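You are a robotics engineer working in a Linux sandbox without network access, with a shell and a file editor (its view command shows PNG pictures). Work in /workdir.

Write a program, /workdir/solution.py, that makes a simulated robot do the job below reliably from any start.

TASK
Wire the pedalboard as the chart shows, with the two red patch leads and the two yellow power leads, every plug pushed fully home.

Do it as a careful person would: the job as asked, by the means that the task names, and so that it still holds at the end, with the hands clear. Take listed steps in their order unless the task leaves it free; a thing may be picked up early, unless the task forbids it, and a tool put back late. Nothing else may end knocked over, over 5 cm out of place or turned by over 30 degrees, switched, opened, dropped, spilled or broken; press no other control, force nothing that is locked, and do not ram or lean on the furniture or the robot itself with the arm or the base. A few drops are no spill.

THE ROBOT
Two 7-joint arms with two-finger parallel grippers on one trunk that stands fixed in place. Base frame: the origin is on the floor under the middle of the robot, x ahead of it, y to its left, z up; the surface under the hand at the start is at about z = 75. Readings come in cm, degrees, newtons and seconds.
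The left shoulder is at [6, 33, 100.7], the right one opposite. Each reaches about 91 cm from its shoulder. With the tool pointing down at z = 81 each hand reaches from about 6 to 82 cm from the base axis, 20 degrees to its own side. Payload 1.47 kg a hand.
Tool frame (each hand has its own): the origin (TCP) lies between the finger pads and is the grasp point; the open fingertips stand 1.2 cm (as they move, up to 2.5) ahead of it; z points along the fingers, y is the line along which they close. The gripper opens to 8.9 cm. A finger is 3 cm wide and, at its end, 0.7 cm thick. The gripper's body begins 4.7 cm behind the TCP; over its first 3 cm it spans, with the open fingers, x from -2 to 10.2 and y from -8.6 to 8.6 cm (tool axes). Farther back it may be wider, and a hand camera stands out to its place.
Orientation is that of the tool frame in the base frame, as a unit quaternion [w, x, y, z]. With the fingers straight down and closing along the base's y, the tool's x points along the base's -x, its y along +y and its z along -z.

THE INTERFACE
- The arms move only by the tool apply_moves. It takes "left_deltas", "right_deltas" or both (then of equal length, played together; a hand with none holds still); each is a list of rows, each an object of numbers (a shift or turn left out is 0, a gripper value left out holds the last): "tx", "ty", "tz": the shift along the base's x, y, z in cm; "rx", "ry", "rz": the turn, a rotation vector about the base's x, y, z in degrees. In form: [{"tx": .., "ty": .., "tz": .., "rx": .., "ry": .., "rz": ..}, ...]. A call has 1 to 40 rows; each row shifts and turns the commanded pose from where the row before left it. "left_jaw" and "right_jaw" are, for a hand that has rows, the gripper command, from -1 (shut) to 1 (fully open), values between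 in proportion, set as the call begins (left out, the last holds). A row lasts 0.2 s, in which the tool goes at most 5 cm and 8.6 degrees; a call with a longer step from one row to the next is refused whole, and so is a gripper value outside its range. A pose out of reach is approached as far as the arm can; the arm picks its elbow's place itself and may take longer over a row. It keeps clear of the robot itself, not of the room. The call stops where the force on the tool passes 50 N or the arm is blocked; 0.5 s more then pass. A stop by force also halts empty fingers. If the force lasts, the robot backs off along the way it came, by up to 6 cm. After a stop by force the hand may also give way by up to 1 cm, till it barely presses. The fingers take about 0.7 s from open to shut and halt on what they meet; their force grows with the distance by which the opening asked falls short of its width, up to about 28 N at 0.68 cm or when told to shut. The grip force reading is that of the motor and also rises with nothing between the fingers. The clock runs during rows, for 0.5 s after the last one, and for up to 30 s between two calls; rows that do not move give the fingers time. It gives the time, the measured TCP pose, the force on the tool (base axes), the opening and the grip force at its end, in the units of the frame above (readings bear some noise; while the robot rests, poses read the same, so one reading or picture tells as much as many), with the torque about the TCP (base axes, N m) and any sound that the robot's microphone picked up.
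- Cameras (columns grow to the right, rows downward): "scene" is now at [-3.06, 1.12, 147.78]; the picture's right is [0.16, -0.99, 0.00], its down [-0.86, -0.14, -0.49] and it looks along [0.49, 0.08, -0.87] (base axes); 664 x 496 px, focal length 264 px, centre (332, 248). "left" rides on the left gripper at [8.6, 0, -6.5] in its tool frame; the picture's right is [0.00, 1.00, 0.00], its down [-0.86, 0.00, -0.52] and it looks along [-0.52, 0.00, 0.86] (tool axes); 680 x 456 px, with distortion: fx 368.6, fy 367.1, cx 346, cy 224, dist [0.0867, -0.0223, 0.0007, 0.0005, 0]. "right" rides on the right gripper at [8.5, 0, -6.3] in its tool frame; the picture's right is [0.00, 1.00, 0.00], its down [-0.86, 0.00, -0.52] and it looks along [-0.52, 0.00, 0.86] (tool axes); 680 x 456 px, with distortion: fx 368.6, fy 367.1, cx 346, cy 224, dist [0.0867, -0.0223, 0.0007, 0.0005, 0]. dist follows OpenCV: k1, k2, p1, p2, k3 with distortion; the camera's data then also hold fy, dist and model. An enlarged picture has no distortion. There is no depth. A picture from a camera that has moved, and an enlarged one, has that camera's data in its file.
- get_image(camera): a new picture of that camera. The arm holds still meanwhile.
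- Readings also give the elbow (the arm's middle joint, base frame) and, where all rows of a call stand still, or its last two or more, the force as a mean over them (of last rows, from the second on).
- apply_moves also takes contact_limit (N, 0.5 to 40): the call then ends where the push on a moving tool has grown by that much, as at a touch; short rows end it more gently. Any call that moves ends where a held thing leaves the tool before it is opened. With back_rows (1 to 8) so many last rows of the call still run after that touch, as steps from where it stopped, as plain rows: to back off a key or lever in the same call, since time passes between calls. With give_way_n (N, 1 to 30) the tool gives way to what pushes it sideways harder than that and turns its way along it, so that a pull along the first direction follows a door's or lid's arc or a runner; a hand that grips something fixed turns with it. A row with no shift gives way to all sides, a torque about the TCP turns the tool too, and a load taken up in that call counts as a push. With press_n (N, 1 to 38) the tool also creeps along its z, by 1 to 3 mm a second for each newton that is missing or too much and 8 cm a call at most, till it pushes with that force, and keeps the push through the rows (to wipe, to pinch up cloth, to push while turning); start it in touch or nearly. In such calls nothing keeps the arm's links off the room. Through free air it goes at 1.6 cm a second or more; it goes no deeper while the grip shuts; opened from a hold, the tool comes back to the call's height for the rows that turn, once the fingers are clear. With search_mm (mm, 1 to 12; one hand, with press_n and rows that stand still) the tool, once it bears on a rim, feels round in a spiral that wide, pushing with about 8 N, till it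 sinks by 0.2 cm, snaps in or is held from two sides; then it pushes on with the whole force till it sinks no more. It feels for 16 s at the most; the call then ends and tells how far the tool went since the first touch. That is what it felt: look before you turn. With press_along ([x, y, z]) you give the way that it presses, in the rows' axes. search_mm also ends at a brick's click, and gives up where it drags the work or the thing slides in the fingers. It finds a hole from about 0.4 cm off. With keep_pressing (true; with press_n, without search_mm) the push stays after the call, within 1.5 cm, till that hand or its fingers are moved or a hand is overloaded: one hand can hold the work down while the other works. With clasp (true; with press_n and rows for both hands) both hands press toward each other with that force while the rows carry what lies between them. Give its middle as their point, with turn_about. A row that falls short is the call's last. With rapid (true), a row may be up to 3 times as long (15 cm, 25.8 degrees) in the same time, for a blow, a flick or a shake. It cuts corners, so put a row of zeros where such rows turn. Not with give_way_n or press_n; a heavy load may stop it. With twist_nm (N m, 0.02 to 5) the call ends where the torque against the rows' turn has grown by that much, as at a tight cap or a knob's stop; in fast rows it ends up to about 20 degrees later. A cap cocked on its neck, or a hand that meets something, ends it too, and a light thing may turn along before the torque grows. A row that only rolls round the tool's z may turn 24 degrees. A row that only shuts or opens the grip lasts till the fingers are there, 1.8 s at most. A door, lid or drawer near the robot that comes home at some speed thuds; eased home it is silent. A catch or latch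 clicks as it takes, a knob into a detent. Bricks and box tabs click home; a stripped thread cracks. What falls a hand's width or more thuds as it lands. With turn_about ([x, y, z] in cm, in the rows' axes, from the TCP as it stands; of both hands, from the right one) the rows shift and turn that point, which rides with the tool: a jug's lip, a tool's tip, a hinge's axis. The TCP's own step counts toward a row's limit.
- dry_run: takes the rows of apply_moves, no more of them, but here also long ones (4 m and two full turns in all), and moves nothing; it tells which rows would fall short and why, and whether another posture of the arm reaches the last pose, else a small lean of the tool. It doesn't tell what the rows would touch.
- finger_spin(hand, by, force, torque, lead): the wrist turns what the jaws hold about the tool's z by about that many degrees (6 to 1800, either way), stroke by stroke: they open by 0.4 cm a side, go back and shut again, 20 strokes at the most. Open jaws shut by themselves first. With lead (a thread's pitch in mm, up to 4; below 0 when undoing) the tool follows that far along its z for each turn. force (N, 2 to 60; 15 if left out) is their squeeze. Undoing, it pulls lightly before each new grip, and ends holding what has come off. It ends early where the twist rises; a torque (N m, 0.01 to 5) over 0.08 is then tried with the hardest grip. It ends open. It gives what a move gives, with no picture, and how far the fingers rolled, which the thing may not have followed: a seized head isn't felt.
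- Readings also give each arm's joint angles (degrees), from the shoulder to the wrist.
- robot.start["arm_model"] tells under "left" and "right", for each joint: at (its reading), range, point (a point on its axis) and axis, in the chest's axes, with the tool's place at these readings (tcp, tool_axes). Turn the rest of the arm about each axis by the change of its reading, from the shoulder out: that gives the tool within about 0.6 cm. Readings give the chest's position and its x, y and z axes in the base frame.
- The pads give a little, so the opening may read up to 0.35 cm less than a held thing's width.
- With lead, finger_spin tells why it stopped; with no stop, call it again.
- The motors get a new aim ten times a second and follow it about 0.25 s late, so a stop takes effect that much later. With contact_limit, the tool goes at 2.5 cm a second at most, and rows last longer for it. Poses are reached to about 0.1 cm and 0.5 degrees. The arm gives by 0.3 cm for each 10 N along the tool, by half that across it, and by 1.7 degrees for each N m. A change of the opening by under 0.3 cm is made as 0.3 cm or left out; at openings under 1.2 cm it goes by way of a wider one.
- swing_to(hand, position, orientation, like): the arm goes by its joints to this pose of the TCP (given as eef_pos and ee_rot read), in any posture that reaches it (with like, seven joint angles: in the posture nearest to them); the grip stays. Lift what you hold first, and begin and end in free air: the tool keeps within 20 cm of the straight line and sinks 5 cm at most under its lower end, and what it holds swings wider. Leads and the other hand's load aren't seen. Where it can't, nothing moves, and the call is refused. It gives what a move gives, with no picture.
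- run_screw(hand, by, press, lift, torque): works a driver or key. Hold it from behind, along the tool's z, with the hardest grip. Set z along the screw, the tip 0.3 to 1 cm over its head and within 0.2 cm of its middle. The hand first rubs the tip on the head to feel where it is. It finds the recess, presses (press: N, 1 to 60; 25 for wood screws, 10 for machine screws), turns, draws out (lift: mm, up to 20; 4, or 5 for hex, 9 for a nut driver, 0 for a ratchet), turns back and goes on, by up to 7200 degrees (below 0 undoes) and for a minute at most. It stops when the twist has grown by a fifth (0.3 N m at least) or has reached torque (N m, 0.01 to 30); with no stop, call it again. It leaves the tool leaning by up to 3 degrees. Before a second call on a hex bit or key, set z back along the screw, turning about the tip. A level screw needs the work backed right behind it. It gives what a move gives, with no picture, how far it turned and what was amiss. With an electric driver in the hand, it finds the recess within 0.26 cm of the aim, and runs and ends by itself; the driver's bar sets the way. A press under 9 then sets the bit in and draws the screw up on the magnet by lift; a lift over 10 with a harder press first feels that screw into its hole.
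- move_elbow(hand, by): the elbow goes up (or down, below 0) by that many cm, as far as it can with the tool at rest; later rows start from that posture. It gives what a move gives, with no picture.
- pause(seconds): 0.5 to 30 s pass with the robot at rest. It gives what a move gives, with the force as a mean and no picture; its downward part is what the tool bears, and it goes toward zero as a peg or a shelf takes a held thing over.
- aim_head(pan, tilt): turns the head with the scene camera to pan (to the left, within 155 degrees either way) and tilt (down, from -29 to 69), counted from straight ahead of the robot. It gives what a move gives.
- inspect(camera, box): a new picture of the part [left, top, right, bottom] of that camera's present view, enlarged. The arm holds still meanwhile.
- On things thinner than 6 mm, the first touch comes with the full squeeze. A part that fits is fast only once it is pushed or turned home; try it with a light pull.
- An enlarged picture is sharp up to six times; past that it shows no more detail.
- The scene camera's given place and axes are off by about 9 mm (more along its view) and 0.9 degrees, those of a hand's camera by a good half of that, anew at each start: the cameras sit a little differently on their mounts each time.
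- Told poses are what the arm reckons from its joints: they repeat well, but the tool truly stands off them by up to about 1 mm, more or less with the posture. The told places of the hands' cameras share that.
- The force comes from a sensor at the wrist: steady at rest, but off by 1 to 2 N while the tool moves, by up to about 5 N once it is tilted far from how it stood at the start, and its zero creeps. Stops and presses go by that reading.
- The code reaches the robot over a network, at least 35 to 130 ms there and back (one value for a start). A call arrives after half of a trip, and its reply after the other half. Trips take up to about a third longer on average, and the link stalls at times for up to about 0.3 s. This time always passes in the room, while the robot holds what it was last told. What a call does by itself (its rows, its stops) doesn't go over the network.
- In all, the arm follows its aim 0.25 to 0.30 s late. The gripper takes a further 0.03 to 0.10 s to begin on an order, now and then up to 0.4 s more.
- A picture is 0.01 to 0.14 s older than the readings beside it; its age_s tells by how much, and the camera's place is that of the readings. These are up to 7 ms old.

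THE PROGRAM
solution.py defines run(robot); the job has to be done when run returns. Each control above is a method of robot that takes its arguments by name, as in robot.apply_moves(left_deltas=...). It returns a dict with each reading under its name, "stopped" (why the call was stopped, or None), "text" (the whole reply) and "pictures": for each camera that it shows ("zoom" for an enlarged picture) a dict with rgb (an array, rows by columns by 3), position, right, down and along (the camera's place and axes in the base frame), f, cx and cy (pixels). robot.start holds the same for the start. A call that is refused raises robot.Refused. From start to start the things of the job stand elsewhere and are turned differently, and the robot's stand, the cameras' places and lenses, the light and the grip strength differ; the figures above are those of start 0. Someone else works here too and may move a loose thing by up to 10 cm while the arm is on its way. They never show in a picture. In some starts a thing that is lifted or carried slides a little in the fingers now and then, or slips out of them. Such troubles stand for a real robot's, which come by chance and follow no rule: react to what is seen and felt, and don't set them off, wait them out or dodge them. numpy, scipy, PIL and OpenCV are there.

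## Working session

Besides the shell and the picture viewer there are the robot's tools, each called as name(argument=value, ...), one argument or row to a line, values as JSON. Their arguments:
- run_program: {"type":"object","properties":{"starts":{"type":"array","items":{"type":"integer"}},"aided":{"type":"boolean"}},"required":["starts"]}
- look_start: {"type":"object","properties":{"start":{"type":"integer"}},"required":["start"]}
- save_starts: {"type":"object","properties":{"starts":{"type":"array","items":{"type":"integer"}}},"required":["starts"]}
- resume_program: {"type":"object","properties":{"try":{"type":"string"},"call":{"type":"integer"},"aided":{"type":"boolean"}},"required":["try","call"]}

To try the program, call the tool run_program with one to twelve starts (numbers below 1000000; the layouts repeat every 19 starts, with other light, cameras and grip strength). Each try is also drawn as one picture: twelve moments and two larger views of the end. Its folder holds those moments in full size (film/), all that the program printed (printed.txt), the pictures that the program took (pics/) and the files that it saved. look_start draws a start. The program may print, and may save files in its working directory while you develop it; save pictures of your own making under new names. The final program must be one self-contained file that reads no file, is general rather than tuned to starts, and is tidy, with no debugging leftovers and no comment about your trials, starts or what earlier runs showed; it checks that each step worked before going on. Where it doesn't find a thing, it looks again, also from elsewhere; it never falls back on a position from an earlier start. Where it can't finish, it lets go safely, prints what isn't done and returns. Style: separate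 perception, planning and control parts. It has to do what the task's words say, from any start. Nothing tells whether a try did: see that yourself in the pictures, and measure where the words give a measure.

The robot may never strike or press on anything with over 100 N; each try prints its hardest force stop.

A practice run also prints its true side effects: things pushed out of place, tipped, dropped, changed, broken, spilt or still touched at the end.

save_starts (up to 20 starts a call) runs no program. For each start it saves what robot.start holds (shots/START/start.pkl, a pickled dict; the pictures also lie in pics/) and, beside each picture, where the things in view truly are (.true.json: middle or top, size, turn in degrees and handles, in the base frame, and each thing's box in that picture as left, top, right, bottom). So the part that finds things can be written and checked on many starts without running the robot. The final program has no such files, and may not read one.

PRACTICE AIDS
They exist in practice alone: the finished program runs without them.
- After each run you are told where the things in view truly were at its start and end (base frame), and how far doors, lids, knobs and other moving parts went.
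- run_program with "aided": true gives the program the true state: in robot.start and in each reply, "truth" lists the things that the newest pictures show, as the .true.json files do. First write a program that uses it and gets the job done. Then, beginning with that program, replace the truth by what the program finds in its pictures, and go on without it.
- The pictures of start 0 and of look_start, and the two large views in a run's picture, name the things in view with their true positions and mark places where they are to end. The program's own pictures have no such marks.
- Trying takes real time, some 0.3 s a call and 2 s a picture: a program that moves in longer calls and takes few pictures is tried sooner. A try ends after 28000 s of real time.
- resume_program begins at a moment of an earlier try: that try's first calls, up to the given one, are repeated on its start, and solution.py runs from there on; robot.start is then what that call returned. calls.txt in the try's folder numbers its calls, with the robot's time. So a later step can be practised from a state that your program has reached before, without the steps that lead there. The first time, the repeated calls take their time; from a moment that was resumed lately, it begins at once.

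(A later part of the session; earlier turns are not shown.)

View /workdir/runs/050_start317/film.png

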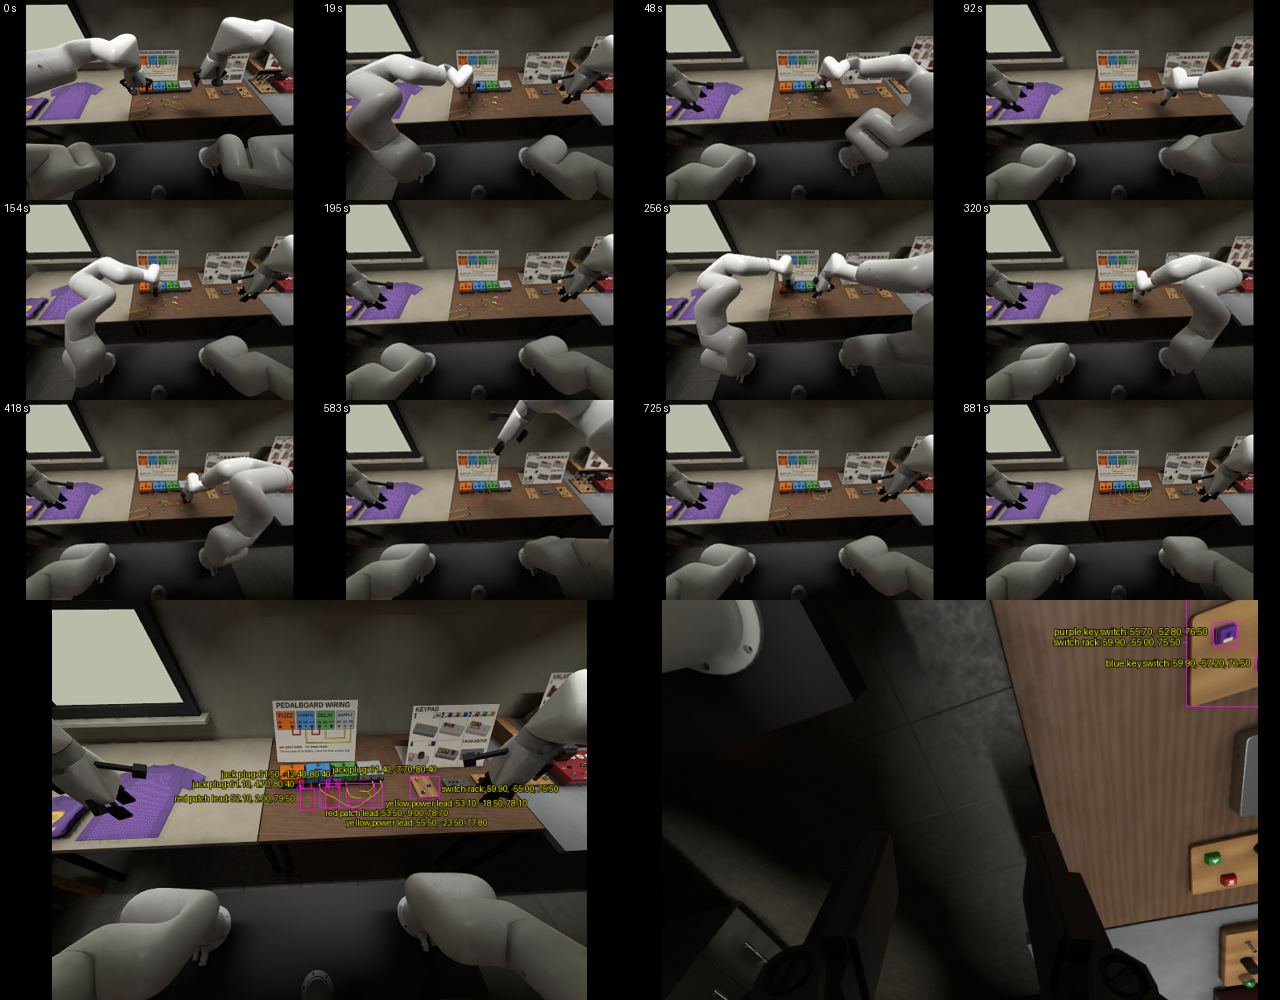

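View /workdir/runs/050_start317/pics/453_zoom.png

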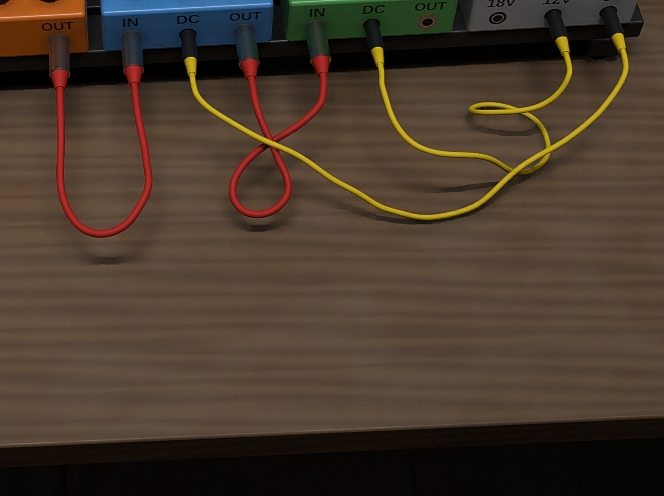

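```bash
cd /workdir; grep -v park runs/050_start312/log.txt | cut -c1-260 | head -40; grep -v park runs/050_start308/log.txt | cut -c1-220 | sed -n 18,34p
```

```text
CAL table 75.00 [ 0.2   0.47 -0.12  0.2   0.66  0.21] [ 0.13 -0.15  0.34  0.17 -0.23  0.24] [ 0.45  0.13  0.96 -0.23 -0.26 -0.26]
SURVEY 1 call 37 t 54.3 board 47.31 9.48 1.35 ['r:(5.2,-19.8,91)-(11.2,-19.7,91)', 'r:(3.4,16.2,-98)-(9.4,16.9,-98)', 'y:(20.9,13.2,-115)-(15.5,10.7,-115)', 'y:(20.8,-6.6,87)-(14.7,-7.0,88)'] {}
  [43] ["stopped in row 11 (left hand): the force on the tool changed by as much as was asked; the commanded pose now lies on the row's line, as far along as the tool got"]
  TROUBLE 43 stopped in row 11 (left hand): the force on the tool changed by as much as was asked; the commanded pose now lies on the row's line, as far along as the tool got
CAL table 75.02 [ 0.2   0.49 -0.13  0.2   0.66  0.21] [ 0.13 -0.13  0.33  0.16 -0.23  0.24] [ 0.44  0.12  0.95 -0.22 -0.26 -0.26]
SURVEY 2 call 52 t 93.4 board 47.31 9.48 1.34 ['r:(5.2,-19.8,91)-(11.2,-19.7,91)', 'r:(3.4,16.2,-98)-(9.4,16.9,-98)', 'y:(20.9,13.2,-115)-(15.5,10.7,-115)', 'y:(20.8,-6.6,87)-(14.7,-7.0,89)'] {}
STEP r (9.4,16.9,-98) left -97/2.5 -> chorus IN  @(12.0,30.0)  c8.2
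  close (9.4,16.9,-97)
  held 1 s 0.75 dtip [ 0.21 -0.05] pitch -0.5 off [3. 4.] w 1.36 truth-prior [-0.01 -0.03 -0.01] tilt 90 yaw -0
  push chorus IN True True n 18 peak 16.7 end(u,v,h) [-3.06  0.03  0.  ] | 1.08:3/2 1.22:6/2 1.59:2/2 1.82:6/1 1.92:10/3 2.02:14/3 2.05:15/2 2.06:17/1 2.45:11/2 2.88:9/1 3.06:14/3 3.06:-0/9
SURVEY 3 call 93 t 193.4 board 47.31 9.48 1.34 ['r:chorus IN-(11.6,27.4,72)', 'r:(5.2,-19.8,91)-(11.2,-19.7,91)', 'y:(20.9,13.2,-115)-(15.5,10.7,-115)', 'y:(20.7,-6.7,87)-(14.7,-7.0,88)'] {'chorus IN': -0.06}
STEP r (11.6,27.4,72)^ left 74/2.8 -> fuzz OUT    c3.1
  close (12.5,25.9,66)
  held 2 s 0.77 dtip [-0.89 -0.03] pitch -0.2 off [4. 3.] w 1.32 truth-prior [-0.02  0.02  0.04] tilt 90 yaw -0
  push fuzz OUT False False n 16 peak 16.2 end(u,v,h) [-2.45  0.04 -0.06] | 1.13:3/2 1.24:6/2 1.63:3/1 1.83:5/1 1.91:9/4 2.01:13/3 2.03:15/2 2.09:16/1 2.45:11/2 2.45:3/6
  STICKS True
SURVEY 4 call 135 t 274.1 board 47.37 9.51 1.24 ['r:fuzz OUT-chorus IN', 'r:(11.2,-19.7,91)-(5.2,-19.8,91)', 'y:(20.8,-6.7,88)-(14.8,-7.0,88)', 'y:(19.6,13.5,-112)-(17.9,12.9,-124)'] {'fuzz OUT': 0.62, 'chorus IN': -0.06}
STEP r fuzz OUT left 1/2.4 -> fuzz OUT   RESEAT c-20.0
  push fuzz OUT True True n 6 peak 10.8 end(u,v,h) [-3.07 -0.02 -0.01] | 2.38:8/4 2.52:8/1 2.73:9/1 3.07:11/2 3.07:0/7
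SURVEY 5 call 156 t 308.6 board 47.37 9.51 1.24 ['r:fuzz OUT-chorus IN', 'r:(11.2,-19.7,91)-(5.2,-19.8,91)', 'y:(20.8,-6.7,87)-(14.8,-7.1,88)', 'y:(17.9,12.9,-124)-(19.6,13.4,-112)'] {'fuzz OUT': -0.06, 'chorus IN': -0.06}
STEP r (11.2,-19.7,91) right 92/2.8 -> chorus OUT  @(12.0,-21.6)  c11.4
  close (11.3,-19.8,91)
  held 3 s 0.79 dtip [ 0.14 -0.04] pitch 0.1 off [-0.  2.] w 1.36 truth-prior [-0.09 -0.01 -0.01] tilt 90 yaw -0
  push chorus OUT True True n 17 peak 15.4 end(u,v,h) [-2.96  0.02  0.01] | 1.09:3/1 1.19:5/2 1.64:2/2 1.83:5/2 1.88:8/2 1.98:11/3 2.00:13/2 2.02:15/3 2.47:9/3 2.94:9/1 2.96:2/4
SURVEY 6 call 195 t 396.4 board 47.37 9.51 1.24 ['r:fuzz OUT-chorus IN', 'r:chorus OUT-(12.6,-9.9,-71)', 'y:(19.6,13.4,-112)-(17.9,12.9,-125)', 'y:(21.0,-7.2,89)-(19.3,-7.5,106)'] {'fuzz OUT': -0.06, 'chorus IN': -0.06, 'chorus OUT': 0.02}
STEP r (12.6,-9.9,-71) left -70/2.8 -> delay IN    c0.7
  close (12.7,-9.7,-71)
  held 4 s 0.80 dtip [ 0.07 -0.03] pitch -0.4 off [2. 5.] w 1.36 truth-prior [-0.02 -0.02  0.08] tilt 90 yaw -0
  push delay IN True True n 18 peak 16.0 end(u,v,h) [-3.03 -0.    0.  ] | 1.10:3/1 1.23:6/1 1.57:3/2 1.82:6/2 1.89:10/2 1.97:13/3 1.98:13/1 2.05:16/2 2.39:11/4 2.83:10/2 3.04:11/1 3.03:1/6
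SURVEY 7 call 236 t 472.3 board 47.37 9.51 1.24 ['r:fuzz OUT-chorus IN', 'r:chorus OUT-delay IN', 'y:(19.6,13.4,-112)-(17.9,12.8,-124)', 'y:(21.0,-7.2,89)-(19.3,-7.6,106)'] {'fuzz OUT': -0.06, 'chorus IN': -0.06, 'chorus OUT': 0.02, 'delay IN': -0.06}
STEP y (19.3,-7.6,106) right 107/2.4 AHEAD-6.0 -> delay DC+supply 12V HANG w199 @(19.3,-13.1)  c3.5
  close (19.3,-7.6,104)
  [246] ["stopped in row 12 (right hand): the force on the tool changed by as much as was asked; the commanded pose now lies on the row's line, as far along as the tool got"]
  TROUBLE 246 stopped in row 12 (right hand): the force on the tool changed by as much as was asked; the commanded pose now lies on the row's line, as far along as the tool got
  slid 0.05
  hang 1 [ 0.5  -0.31 -0.1 ] err [ 0.1  -0.04  0.02] ax [ 0.02 -0.03] true [ 0.43 -0.3  -0.12] 1 0.8s
  hang 2 [ 0.5  -0.33 -0.08] err [ 0.08 -0.05  0.04] ax [ 0.   -0.02] true [ 0.43 -0.3  -0.12] 1 1.0s
  caught True 0.96 [42.5, 9.0, -20.0, 150.0, 98.6, 91.0, 21.6] [9.0, -34.5, 3.9, 101.6, 37.0, 101.6, 113.4]
  held 5 s 0.61 dtip [ 0.1  -0.03] pitch -1.1 off [3. 5.] w 0.96 truth-prior [-0.02 -0.03 -0.01] tilt 89 yaw 1
  push delay DC True True n 10 peak 10.8 end(u,v,h) [-1.    0.01 -0.02] | 0.17:3/0 0.32:6/3 0.40:6/1 0.49:8/2 0.56:11/1 0.99:7/2 1.00:4/3
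  close (11.1,3.9,90)
SURVEY 5 call 152 t 310.7 board 50.54 -1.07 -3.74 ['r:fuzz OUT-chorus IN', 'r:(10.3,-12.1,98)-(4.3,-11.3,96)', 'y:(21.3,5.7,-83)-(15.4,6.7,-82)', 'y:(5.1,3.6,92)-(9.8,5.2,90)'] {'fuzz OUT': -0.06, 'chorus IN': -0.06}
STEP r (10.3,-12.1,98)^ right 94/2.8 -> delay IN  @(12.0,-21.4)  c5.8
  close (10.3,-12.2,98)
  held 3 s 0.76 dtip [ 0.2  -0.05] pitch 0.1 off [-2. -2.] w 1.36 truth-prior [-0.07 -0.    0.06] tilt 91 yaw -0
  push delay IN True True n 18 peak 15.0 end(u,v,h) [-3.06 -0.04 -0.04] | 0.88:-0/2 1.13:3/1 1.23:6/2 1.54:3/1 1.83:5/1 1.92:10/3 1.99:13/3 2.01:14/2 2.02:15/0 2.44:11/3 2.81:9/2 3.06:10/0 3.06:4/3
SURVEY 6 call 195 t 403.1 board 50.54 -1.07 -3.74 ['r:fuzz OUT-chorus IN', 'r:delay IN-(12.5,-14.4,-70)', 'y:(15.4,6.7,-83)-(21.3,5.7,-83)', 'y:(9.8,5.2,89)-(5.1,3.7,91)'] {'fuzz OUT': 0.02, 'chorus IN': -0.06, 'delay IN
STEP r (12.5,-14.4,-70)^ left -74/2.8 -> chorus OUT    c3.2
  close (12.5,-14.1,-69)
  held 4 s 0.79 dtip [0.11 0.05] pitch 0.1 off [8. 2.] w 1.33 truth-prior [ 0.02 -0.04  0.04] tilt 90 yaw -0
  push chorus OUT True True n 18 peak 16.5 end(u,v,h) [-3.02 -0.05  0.09] | 1.08:3/2 1.21:6/2 1.60:3/2 1.77:6/1 1.86:9/1 1.95:14/3 1.97:15/2 1.98:16/1 2.48:10/2 2.80:10/2 3.02:12/0 3.02:3/5
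SURVEY 7 call 236 t 485.6 board 50.54 -1.07 -3.74 ['r:fuzz OUT-chorus IN', 'r:chorus OUT-delay IN', 'y:(15.4,6.7,-82)-(21.3,5.7,-83)', 'y:(5.1,3.7,90)-(9.7,5.3,91)'] {'fuzz OUT': 0.02, 'chorus IN': -0.06, 'chorus OUT': -
STEP y pinch(11.3,-8.8) left -93/1.4 -> TOW (13.7,-20.6)    c13.4
SURVEY 8 call 252 t 524.9 board 50.54 -1.07 -3.74 ['r:fuzz OUT-chorus IN', 'r:chorus OUT-delay IN', 'y:(15.4,6.7,-83)-(21.3,5.7,-83)', 'y:(11.6,-5.9,104)-(13.3,-6.7,88)'] {'fuzz OUT': 0.02, 'chorus IN': -0.06, 'chorus OU
STEP y (11.6,-5.9,104) right 100/2.4 AHEAD-6.0 -> delay DC+supply 12V HANG w198 @(18.7,-4.2)  c4.0
  close (11.6,-6.1,103)
  [259] ["stopped in row 13 (right hand): the force on the tool changed by as much as was asked; the commanded pose now lies on the row's line, as far along as the tool got"]
```

run_program(
  starts=[320,321,322,323,324,326,1009,1028,1047,1066,1085,1104],
  aided=true,
)

```text
start 320: the program ran to its end; ended at 813 s after 366 calls; force stops 0; side effects: none; picture: runs/051_start320/film.png
truly, at the start (base frame, cm): red patch lead middle [49.1, 6.2, 75.4]; jack plug middle [52.7, -2.8, 75.7], turned -176.0 degrees; jack plug middle [46.7, -3.2, 75.7], turned -176.0 degrees; red patch lead middle [50.1, -29.1, 75.4]; jack plug middle [45.1, -20.9, 75.7], turned 13.0 degrees; jack plug middle [51.0, -19.5, 75.7], turned 13.0 degrees; yellow power lead middle [37.2, 16.7, 75.2]; power plug middle [40.0, 5.2, 75.5], turned 179.0 degrees; power plug middle [34.0, 5.4, 75.5], turned 179.0 degrees; yellow power lead middle [39.8, -23.0, 75.2]; power plug middle [39.7, -11.5, 75.5], turned -8.0 degrees; power plug middle [45.7, -12.4, 75.5], turned -8.0 degrees; pedalboard middle [63.1, -9.4, 79.7], turned -92.0 degrees
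truly, at the end (base frame, cm): red patch lead middle [48.6, 2.4, 79.1]; jack plug middle [56.8, 0.9, 80.4], turned -93.0 degrees; jack plug middle [56.9, 5.6, 80.4], turned -92.0 degrees; red patch lead middle [47.3, -8.7, 79.5]; jack plug middle [56.5, -6.7, 80.4], turned -92.0 degrees; jack plug middle [56.3, -11.5, 80.4], turned -92.0 degrees; yellow power lead middle [47.6, -16.9, 77.8]; power plug middle [55.9, -2.9, 80.4], turned -92.0 degrees; power plug middle [54.8, -31.5, 80.4], turned -92.0 degrees; yellow power lead middle [45.1, -20.2, 77.0]; power plug middle [55.0, -27.7, 80.4], turned -92.0 degrees; purple key switch middle [50.7, -52.8, 76.5], turned -180.0 degrees; blue key switch middle [54.9, -57.2, 76.5], turned 0.0 degrees; switch rack middle [54.9, -55.0, 75.5], turned -90.0 degrees; orange key switch middle [59.1, -52.8, 76.5], turned -90.0 degrees

start 321: the program ran to its end; ended at 735 s after 344 calls; force stops 0; side effects: none; picture: runs/051_start321/film.png
truly, at the start (base frame, cm): red patch lead middle [43.7, 20.7, 75.4]; jack plug middle [46.8, 11.6, 75.7], turned -179.0 degrees; jack plug middle [40.8, 11.5, 75.7], turned -179.0 degrees; red patch lead middle [42.2, -14.4, 75.4]; jack plug middle [39.9, -5.0, 75.7], turned -4.0 degrees; jack plug middle [45.9, -5.5, 75.7], turned -4.0 degrees; yellow power lead middle [30.1, 17.8, 75.2]; power plug middle [34.1, 6.7, 75.5], turned -175.0 degrees; power plug middle [28.1, 6.2, 75.5], turned -175.0 degrees; yellow power lead middle [31.3, -14.4, 75.2]; power plug middle [27.5, -3.2, 75.5], turned 4.0 degrees; power plug middle [33.5, -2.8, 75.5], turned 4.0 degrees; pedalboard middle [57.5, -2.6, 79.7], turned -93.0 degrees; purple key switch middle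 [45.7, -42.8, 76.5], turned -180.0 degrees
truly, at the end (base frame, cm): red patch lead middle [42.3, 10.5, 79.5]; jack plug middle [51.5, 12.6, 80.4], turned -93.0 degrees; jack plug middle [51.4, 7.8, 80.4], turned -93.0 degrees; red patch lead middle [41.7, -1.6, 79.5]; jack plug middle [51.0, 0.2, 80.4], turned -93.0 degrees; jack plug middle [50.6, -4.6, 80.4], turned -93.0 degrees; yellow power lead middle [41.9, -9.8, 78.0]; power plug middle [50.5, 4.0, 80.4], turned -93.0 degrees; power plug middle [49.0, -24.6, 80.4], turned -93.0 degrees; yellow power lead middle [39.2, -13.9, 77.1]; power plug middle [49.8, -8.4, 80.4], turned -93.0 degrees; power plug middle [49.2, -20.8, 80.4], turned -93.0 degrees; purple key switch middle [45.7, -42.8, 76.5], turned -180.0 degrees; blue key switch middle [49.9, -47.2, 76.5], turned 0.0 degrees; switch rack middle [49.9, -45.0, 75.5], turned -90.0 degrees; orange key switch middle [54.1, -42.8, 76.5], turned -90.0 degrees

start 322: the program ran to its end; ended at 755 s after 362 calls; force stops 0; side effects: none; picture: runs/051_start322/film.png
truly, at the start (base frame, cm): red patch lead middle [47.2, 23.9, 75.4]; jack plug middle [47.7, 14.2, 75.7], turned 165.0 degrees; jack plug middle [41.9, 15.8, 75.7], turned 165.0 degrees; red patch lead middle [48.7, -5.7, 75.4]; jack plug middle [41.9, 1.2, 75.7], turned 26.0 degrees; jack plug middle [47.3, 3.8, 75.7], turned 26.0 degrees; yellow power lead middle [33.7, 20.0, 75.2]; power plug middle [36.8, 8.6, 75.5], turned -180.0 degrees; power plug middle [30.8, 8.6, 75.5], turned -180.0 degrees; yellow power lead middle [34.7, -21.1, 75.2]; power plug middle [30.5, -10.0, 75.5], turned 6.0 degrees; power plug middle [36.5, -9.4, 75.5], turned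 6.0 degrees; pedalboard middle [58.0, 4.0, 79.7], turned -88.0 degrees
truly, at the end (base frame, cm): red patch lead middle [42.8, 14.6, 79.1]; jack plug middle [51.0, 13.8, 80.4], turned -89.0 degrees; jack plug middle [50.8, 18.6, 80.4], turned -88.0 degrees; red patch lead middle [42.2, 3.6, 79.5]; jack plug middle [51.3, 6.2, 80.4], turned -88.0 degrees; jack plug middle [51.4, 1.4, 80.4], turned -88.0 degrees; yellow power lead middle [43.0, -4.5, 78.0]; power plug middle [50.4, 10.0, 80.4], turned -88.0 degrees; power plug middle [51.4, -18.6, 80.4], turned -88.0 degrees; yellow power lead middle [40.6, -9.0, 77.1]; power plug middle [50.8, -2.4, 80.4], turned -89.0 degrees; power plug middle [51.2, -14.8, 80.4], turned -88.0 degrees; purple key switch middle [45.7, -42.8, 76.5], turned -180.0 degrees; blue key switch middle [49.9, -47.2, 76.5], turned 0.0 degrees; switch rack middle [49.9, -45.0, 75.5], turned -90.0 degrees; orange key switch middle [54.1, -42.8, 76.5], turned -90.0 degrees

start 323: the program ran to its end; ended at 757 s after 352 calls; force stops 0; side effects: none; picture: runs/051_start323/film.png
truly, at the start (base frame, cm): red patch lead middle [37.6, 11.5, 75.4]; jack plug middle [41.1, 2.5, 75.7], turned -177.0 degrees; jack plug middle [35.1, 2.1, 75.7], turned -177.0 degrees; red patch lead middle [36.2, -21.4, 75.4]; jack plug middle [35.4, -11.8, 75.7], turned -13.0 degrees; jack plug middle [41.3, -13.1, 75.7], turned -13.0 degrees; yellow power lead middle [26.6, 23.4, 75.2]; power plug middle [31.1, 12.5, 75.5], turned -172.0 degrees; power plug middle [25.2, 11.7, 75.5], turned -172.0 degrees; yellow power lead middle [27.3, -14.0, 75.2]; power plug middle [23.8, -2.7, 75.5], turned 3.0 degrees; power plug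 middle [29.8, -2.4, 75.5], turned 3.0 degrees; pedalboard middle [52.0, -8.0, 79.7], turned -86.0 degrees; purple key switch middle [40.7, -47.8, 76.5], turned -180.0 degrees; orange key switch middle [49.1, -47.8, 76.5], turned -90.0 degrees; switch rack middle [44.9, -50.0, 75.5], turned -90.0 degrees
truly, at the end (base frame, cm): red patch lead middle [35.4, 3.4, 79.6]; jack plug middle [44.4, 6.4, 80.4], turned -86.0 degrees; jack plug middle [44.6, 1.6, 80.4], turned -86.0 degrees; red patch lead middle [36.2, -8.9, 79.5]; jack plug middle [45.1, -6.0, 80.4], turned -86.0 degrees; jack plug middle [45.4, -10.8, 80.4], turned -86.0 degrees; yellow power lead middle [37.2, -16.9, 78.0]; power plug middle [44.2, -2.3, 80.4], turned -86.0 degrees; power plug middle [46.0, -30.8, 80.4], turned -87.0 degrees; yellow power lead middle [35.1, -21.4, 77.1]; power plug middle [45.0, -14.6, 80.4], turned -86.0 degrees; power plug middle [45.8, -27.0, 80.4], turned -86.0 degrees; purple key switch middle [40.7, -47.8, 76.5], turned -180.0 degrees; blue key switch middle [44.9, -52.2, 76.5], turned 0.0 degrees; switch rack middle [44.9, -50.0, 75.5], turned -90.0 degrees; orange key switch middle [49.1, -47.8, 76.5], turned -90.0 degrees

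start 324: the program ran to its end; ended at 837 s after 388 calls; force stops 0; side effects: none; picture: runs/051_start324/film.png
truly, at the start (base frame, cm): red patch lead middle [52.5, 12.5, 75.4]; jack plug middle [53.3, 2.9, 75.7], turned 167.0 degrees; jack plug middle [47.5, 4.2, 75.7], turned 167.0 degrees; red patch lead middle [52.2, -27.6, 75.4]; jack plug middle [45.9, -20.3, 75.7], turned 22.0 degrees; jack plug middle [51.4, -18.0, 75.7], turned 22.0 degrees; yellow power lead middle [46.5, 0.1, 75.2]; power plug middle [53.1, -10.4, 75.5], turned 176.0 degrees; power plug middle [47.1, -10.0, 75.5], turned 176.0 degrees; yellow power lead middle [37.1, -23.8, 75.2]; power plug middle [35.2, -12.1, 75.5], turned -6.0 degrees; power plug middle [41.2, -12.7, 75.5], turned -6.0 degrees; pedalboard middle [63.8, -7.8, 79.7], turned -91.0 degrees
truly, at the end (base frame, cm): red patch lead middle [48.6, 5.1, 79.6]; jack plug middle [57.8, 7.3, 80.4], turned -92.0 degrees; jack plug middle [57.7, 2.5, 80.4], turned -92.0 degrees; red patch lead middle [48.3, -7.1, 79.3]; jack plug middle [57.4, -5.1, 80.4], turned -92.0 degrees; jack plug middle [57.3, -9.9, 80.4], turned -92.0 degrees; yellow power lead middle [48.8, -15.7, 78.3]; power plug middle [55.9, -29.9, 80.4], turned -92.0 degrees; yellow power lead middle [45.7, -19.5, 77.4]; power plug middle [56.4, -13.7, 80.4], turned -92.0 degrees; power plug middle [56.0, -26.1, 80.4], turned -92.0 degrees; purple key switch middle [50.7, -52.8, 76.5], turned -180.0 degrees; blue key switch middle [54.9, -57.2, 76.5], turned 0.0 degrees; switch rack middle [54.9, -55.0, 75.5], turned -90.0 degrees; orange key switch middle [59.1, -52.8, 76.5], turned -90.0 degrees

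start 326: the program ran to its end; ended at 867 s after 397 calls; force stops 0; side effects: none; picture: runs/051_start326/film.png
truly, at the start (base frame, cm): red patch lead middle [47.0, 34.4, 75.4]; jack plug middle [48.3, 24.8, 75.7], turned 169.0 degrees; jack plug middle [42.4, 25.9, 75.7], turned 169.0 degrees; red patch lead middle [41.4, -11.2, 75.4]; jack plug middle [41.2, -1.5, 75.7], turned -17.0 degrees; jack plug middle [46.9, -3.3, 75.7], turned -17.0 degrees; yellow power lead middle [31.6, 26.7, 75.2]; power plug middle [37.6, 16.5, 75.5], turned -165.0 degrees; power plug middle [31.8, 14.9, 75.5], turned -165.0 degrees; yellow power lead middle [40.4, 5.6, 75.2]; power plug middle [41.9, 17.1, 75.5], turned -17.0 degrees; power plug middle [47.6, 15.3, 75.5], turned -17.0 degrees; pedalboard middle [58.4, 13.8, 79.7], turned -89.0 degrees; wiring chart middle [76.9, 7.1, 88.3], turned -91.0 degrees; purple key switch middle [45.7, -32.8, 76.5], turned -180.0 degrees; orange key switch middle [54.1, -32.8, 76.5], turned -90.0 degrees
truly, at the end (base frame, cm): red patch lead middle [42.5, 25.9, 79.5]; jack plug middle [51.6, 28.5, 80.4], turned -90.0 degrees; jack plug middle [51.6, 23.7, 80.4], turned -89.0 degrees; red patch lead middle [43.6, 15.0, 79.0]; jack plug middle [51.8, 11.4, 80.4], turned -90.0 degrees; jack plug middle [51.7, 16.1, 80.4], turned -89.0 degrees; yellow power lead middle [43.1, 5.4, 78.4]; power plug middle [50.9, 19.9, 80.4], turned -89.0 degrees; power plug middle [51.3, -8.7, 80.4], turned -89.0 degrees; yellow power lead middle [40.8, 2.2, 77.3]; power plug middle [51.1, 7.5, 80.4], turned -89.0 degrees; power plug middle [51.2, -4.9, 80.4], turned -89.0 degrees; keypad case middle [50.9, -51.0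, 76.7], turned -90.0 degrees; purple key switch middle [45.7, -32.8, 76.5], turned -180.0 degrees; blue key switch middle [49.9, -37.2, 76.5], turned 0.0 degrees; switch rack middle [49.9, -35.0, 75.5], turned -90.0 degrees

start 1009: the program ran to its end; ended at 672 s after 334 calls; force stops 0; side effects: pedal power b on the floor; picture: runs/051_start1009/film.png
truly, at the start (base frame, cm): red patch lead middle [41.2, 9.7, 75.4]; jack plug middle [42.3, 0.1, 75.7], turned 169.0 degrees; jack plug middle [36.4, 1.3, 75.7], turned 169.0 degrees; red patch lead middle [42.3, -23.0, 75.4]; jack plug middle [36.8, -15.0, 75.7], turned 16.0 degrees; jack plug middle [42.6, -13.4, 75.7], turned 16.0 degrees; yellow power lead middle [27.5, 1.1, 75.2]; power plug middle [28.6, -10.3, 75.5], turned 177.0 degrees; power plug middle [22.6, -10.0, 75.5], turned 177.0 degrees; yellow power lead middle [26.9, -12.3, 75.3]; power plug middle [23.4, -0.8, 75.5], turned -2.0 degrees; power plug middle [29.4, -1.0, 75.5], turned -2.0 degrees; pedalboard middle [53.7, -2.6, 79.7], turned -89.0 degrees; purple key switch middle [40.7, -47.8, 76.5], turned -180.0 degrees; orange key switch middle [49.1, -47.8, 76.5], turned -90.0 degrees; switch rack middle [44.9, -50.0, 75.5], turned -90.0 degrees
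truly, at the end (base frame, cm): red patch lead middle [37.6, 9.3, 79.5]; jack plug middle [46.7, 12.0, 80.4], turned -89.0 degrees; jack plug middle [46.8, 7.2, 80.4], turned -89.0 degrees; red patch lead middle [38.9, -1.7, 79.1]; jack plug middle [47.1, -5.2, 80.4], turned -89.0 degrees; jack plug middle [47.0, -0.4, 80.4], turned -88.0 degrees; yellow power lead middle [40.9, -10.9, 78.2]; power plug middle [46.7, -25.2, 80.4], turned -89.0 degrees; power plug middle [46.2, 3.4, 80.4], turned -89.0 degrees; power plug middle [19.4, -11.3, 5.5], turned -78.0 degrees; purple key switch middle [40.7, -47.8, 76.5], turned -180.0 degrees; blue key switch middle [44.9, -52.2, 76.5], turned 0.0 degrees; switch rack middle [44.9, -50.0, 75.5], turned -90.0 degrees; orange key switch middle [49.1, -47.8, 76.5], turned -90.0 degrees; keypad case middle [45.9, -66.0, 76.7], turned -90.0 degrees
Not done: no lead joins delay DC and supply 12V

start 1028: the program ran to its end; ended at 808 s after 361 calls; force stops 0; side effects: none; picture: runs/051_start1028/film.png
truly, at the start (base frame, cm): red patch lead middle [41.2, 9.7, 75.4]; jack plug middle [42.3, 0.1, 75.7], turned 169.0 degrees; jack plug middle [36.4, 1.3, 75.7], turned 169.0 degrees; red patch lead middle [42.3, -23.0, 75.4]; jack plug middle [36.8, -15.0, 75.7], turned 16.0 degrees; jack plug middle [42.6, -13.4, 75.7], turned 16.0 degrees; yellow power lead middle [27.5, 1.1, 75.2]; power plug middle [28.6, -10.3, 75.5], turned 177.0 degrees; power plug middle [22.6, -10.0, 75.5], turned 177.0 degrees; yellow power lead middle [26.9, -12.3, 75.3]; power plug middle [23.4, -0.8, 75.5], turned -2.0 degrees; power plug middle [29.4, -1.0, 75.5], turned -2.0 degrees; pedalboard middle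 [53.7, -2.6, 79.7], turned -89.0 degrees; purple key switch middle [40.7, -47.8, 76.5], turned -180.0 degrees; orange key switch middle [49.1, -47.8, 76.5], turned -90.0 degrees; switch rack middle [44.9, -50.0, 75.5], turned -90.0 degrees
truly, at the end (base frame, cm): red patch lead middle [37.6, 9.4, 79.5]; jack plug middle [46.7, 12.0, 80.4], turned -89.0 degrees; jack plug middle [46.7, 7.2, 80.4], turned -89.0 degrees; red patch lead middle [38.8, -1.7, 79.1]; jack plug middle [47.1, -5.2, 80.4], turned -89.0 degrees; jack plug middle [47.0, -0.4, 80.4], turned -88.0 degrees; yellow power lead middle [38.9, -11.0, 77.5]; power plug middle [46.2, 3.4, 80.4], turned -88.0 degrees; power plug middle [46.8, -25.2, 80.4], turned -89.0 degrees; yellow power lead middle [36.2, -15.6, 77.3]; power plug middle [46.4, -9.0, 80.4], turned -89.0 degrees; power plug middle [46.7, -21.4, 80.4], turned -89.0 degrees; purple key switch middle [40.7, -47.8, 76.5], turned -180.0 degrees; blue key switch middle [44.9, -52.2, 76.5], turned 0.0 degrees; switch rack middle [44.9, -50.0, 75.5], turned -90.0 degrees; orange key switch middle [49.1, -47.8, 76.5], turned -90.0 degrees

start 1047: the program ran to its end; ended at 775 s after 349 calls; force stops 0; side effects: none; picture: runs/051_start1047/film.png
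truly, at the start (base frame, cm): red patch lead middle [41.2, 9.7, 75.4]; jack plug middle [42.3, 0.1, 75.7], turned 169.0 degrees; jack plug middle [36.4, 1.3, 75.7], turned 169.0 degrees; red patch lead middle [42.3, -23.0, 75.4]; jack plug middle [36.8, -15.0, 75.7], turned 16.0 degrees; jack plug middle [42.6, -13.4, 75.7], turned 16.0 degrees; yellow power lead middle [27.5, 1.1, 75.2]; power plug middle [28.6, -10.3, 75.5], turned 177.0 degrees; power plug middle [22.6, -10.0, 75.5], turned 177.0 degrees; yellow power lead middle [26.9, -12.3, 75.3]; power plug middle [23.4, -0.8, 75.5], turned -2.0 degrees; power plug middle [29.4, -1.0, 75.5], turned -2.0 degrees; pedalboard middle [53.7, -2.6, 79.7], turned -89.0 degrees; purple key switch middle [40.7, -47.8, 76.5], turned -180.0 degrees; orange key switch middle [49.1, -47.8, 76.5], turned -90.0 degrees; switch rack middle [44.9, -50.0, 75.5], turned -90.0 degrees
truly, at the end (base frame, cm): red patch lead middle [37.6, 9.4, 79.5]; jack plug middle [46.7, 12.1, 80.4], turned -89.0 degrees; jack plug middle [46.8, 7.2, 80.4], turned -89.0 degrees; red patch lead middle [38.9, -1.7, 79.1]; jack plug middle [47.1, -5.1, 80.4], turned -89.0 degrees; jack plug middle [47.0, -0.4, 80.4], turned -88.0 degrees; yellow power lead middle [40.8, -10.7, 76.8]; power plug middle [46.8, -25.2, 80.4], turned -89.0 degrees; power plug middle [46.2, 3.4, 80.4], turned -89.0 degrees; yellow power lead middle [36.2, -15.4, 77.2]; power plug middle [46.5, -9.0, 80.4], turned -89.0 degrees; power plug middle [46.7, -21.4, 80.4], turned -89.0 degrees; purple key switch middle [40.7, -47.8, 76.5], turned -180.0 degrees; blue key switch middle [44.9, -52.2, 76.5], turned 0.0 degrees; switch rack middle [44.9, -50.0, 75.5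], turned -90.0 degrees; orange key switch middle [49.1, -47.8, 76.5], turned -90.0 degrees

start 1066: the program ran to its end; ended at 779 s after 345 calls; force stops 0; side effects: none; picture: runs/051_start1066/film.png
truly, at the start (base frame, cm): red patch lead middle [41.2, 9.7, 75.4]; jack plug middle [42.3, 0.1, 75.7], turned 169.0 degrees; jack plug middle [36.4, 1.3, 75.7], turned 169.0 degrees; red patch lead middle [42.3, -23.0, 75.4]; jack plug middle [36.8, -15.0, 75.7], turned 16.0 degrees; jack plug middle [42.6, -13.4, 75.7], turned 16.0 degrees; yellow power lead middle [27.5, 1.1, 75.2]; power plug middle [28.6, -10.3, 75.5], turned 177.0 degrees; power plug middle [22.6, -10.0, 75.5], turned 177.0 degrees; yellow power lead middle [26.9, -12.3, 75.3]; power plug middle [23.4, -0.8, 75.5], turned -2.0 degrees; power plug middle [29.4, -1.0, 75.5], turned -2.0 degrees; pedalboard middle [53.7, -2.7, 79.7], turned -89.0 degrees
truly, at the end (base frame, cm): red patch lead middle [37.6, 9.3, 79.4]; jack plug middle [46.7, 12.0, 80.4], turned -89.0 degrees; jack plug middle [46.8, 7.2, 80.4], turned -89.0 degrees; red patch lead middle [38.9, -1.7, 79.0]; jack plug middle [47.1, -5.2, 80.4], turned -89.0 degrees; jack plug middle [47.0, -0.4, 80.4], turned -88.0 degrees; yellow power lead middle [40.9, -10.9, 78.0]; power plug middle [46.7, -25.2, 80.4], turned -89.0 degrees; power plug middle [46.2, 3.4, 80.4], turned -89.0 degrees; yellow power lead middle [36.1, -15.8, 77.5]; power plug middle [46.4, -9.0, 80.4], turned -89.0 degrees; power plug middle [46.7, -21.4, 80.4], turned -88.0 degrees; purple key switch middle [40.7, -47.8, 76.5], turned -180.0 degrees; blue key switch middle [44.9, -52.2, 76.5], turned 0.0 degrees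; switch rack middle [44.9, -50.0, 75.5], turned -90.0 degrees; orange key switch middle [49.1, -47.8, 76.5], turned -90.0 degrees

start 1085: the program ran to its end; ended at 1090 s after 539 calls; force stops 0; side effects: none; picture: runs/051_start1085/film.png
truly, at the start (base frame, cm): red patch lead middle [41.2, 9.7, 75.4]; jack plug middle [42.3, 0.1, 75.7], turned 169.0 degrees; jack plug middle [36.4, 1.3, 75.7], turned 169.0 degrees; red patch lead middle [42.3, -23.0, 75.4]; jack plug middle [36.8, -15.0, 75.7], turned 16.0 degrees; jack plug middle [42.6, -13.4, 75.7], turned 16.0 degrees; yellow power lead middle [27.5, 1.1, 75.2]; power plug middle [28.6, -10.3, 75.5], turned 177.0 degrees; power plug middle [22.6, -10.0, 75.5], turned 177.0 degrees; yellow power lead middle [26.9, -12.3, 75.3]; power plug middle [23.4, -0.8, 75.5], turned -2.0 degrees; power plug middle [29.4, -1.0, 75.5], turned -2.0 degrees; pedalboard middle [53.7, -2.6, 79.7], turned -89.0 degrees; wiring chart middle [75.8, 2.8, 88.3], turned -98.0 degrees; purple key switch middle [40.7, -47.8, 76.5], turned -180.0 degrees; orange key switch middle [49.1, -47.8, 76.5], turned -90.0 degrees
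truly, at the end (base frame, cm): red patch lead middle [37.7, 9.4, 79.4]; jack plug middle [46.8, 12.0, 80.4], turned -89.0 degrees; jack plug middle [46.9, 7.2, 80.4], turned -89.0 degrees; red patch lead middle [38.8, -1.7, 79.1]; jack plug middle [47.0, -5.1, 80.4], turned -90.0 degrees; jack plug middle [47.0, -0.4, 80.4], turned -89.0 degrees; yellow power lead middle [20.1, 9.5, 4.8]; power plug middle [17.9, -0.4, 5.1], turned 156.0 degrees; power plug middle [15.9, -2.0, 5.0], turned 178.0 degrees; yellow power lead middle [36.2, -15.3, 77.3]; power plug middle [46.5, -9.0, 80.4], turned -89.0 degrees; power plug middle [46.7, -21.4, 80.4], turned -89.0 degrees; purple key switch middle [40.7, -47.8, 76.5], turned -180.0 degrees; blue key switch middle [44.9, -52.2, 76.5], turned 0.0 degrees; switch rack middle [44.9, -50.0, 75.5], turned -90.0 degrees; orange key switch middle [49.1, -47.8, 76.5], turned -90.0 degrees
Not done: no lead joins chorus DC and supply 9V

start 1104: the program ran to its end; ended at 789 s after 375 calls; force stops 0; side effects: none; picture: runs/051_start1104/film.png
truly, at the start (base frame, cm): red patch lead middle [41.2, 9.7, 75.4]; jack plug middle [42.3, 0.1, 75.7], turned 169.0 degrees; jack plug middle [36.4, 1.3, 75.7], turned 169.0 degrees; red patch lead middle [42.3, -23.0, 75.4]; jack plug middle [36.8, -15.0, 75.7], turned 16.0 degrees; jack plug middle [42.6, -13.4, 75.7], turned 16.0 degrees; yellow power lead middle [27.5, 1.1, 75.2]; power plug middle [28.6, -10.3, 75.5], turned 177.0 degrees; power plug middle [22.6, -10.0, 75.5], turned 177.0 degrees; yellow power lead middle [26.9, -12.3, 75.3]; power plug middle [23.4, -0.8, 75.5], turned -2.0 degrees; power plug middle [29.4, -1.0, 75.5],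 turned -2.0 degrees; pedalboard middle [53.7, -2.6, 79.7], turned -89.0 degrees; wiring chart middle [75.8, 2.8, 88.3], turned -98.0 degrees
truly, at the end (base frame, cm): red patch lead middle [37.8, 9.4, 79.5]; jack plug middle [46.9, 12.1, 80.4], turned -89.0 degrees; jack plug middle [46.9, 7.3, 80.4], turned -89.0 degrees; red patch lead middle [39.1, -1.6, 78.9]; jack plug middle [47.1, -5.1, 80.4], turned -90.0 degrees; jack plug middle [47.1, -0.4, 80.4], turned -89.0 degrees; yellow power lead middle [40.8, -10.8, 78.1]; power plug middle [46.8, -25.1, 80.4], turned -89.0 degrees; power plug middle [46.3, 3.4, 80.4], turned -89.0 degrees; yellow power lead middle [36.1, -15.3, 77.5]; power plug middle [46.5, -8.9, 80.4], turned -89.0 degrees; power plug middle [46.7, -21.3, 80.4], turned -89.0 degrees; purple key switch middle [40.7, -47.8, 76.5], turned -180.0 degrees; blue key switch middle [44.9, -52.2, 76.5], turned 0.0 degrees; switch rack middle [44.9, -50.0, 75.5], turned -90.0 degrees; orange key switch middle [49.1, -47.8, 76.5], turned -90.0 degrees
```

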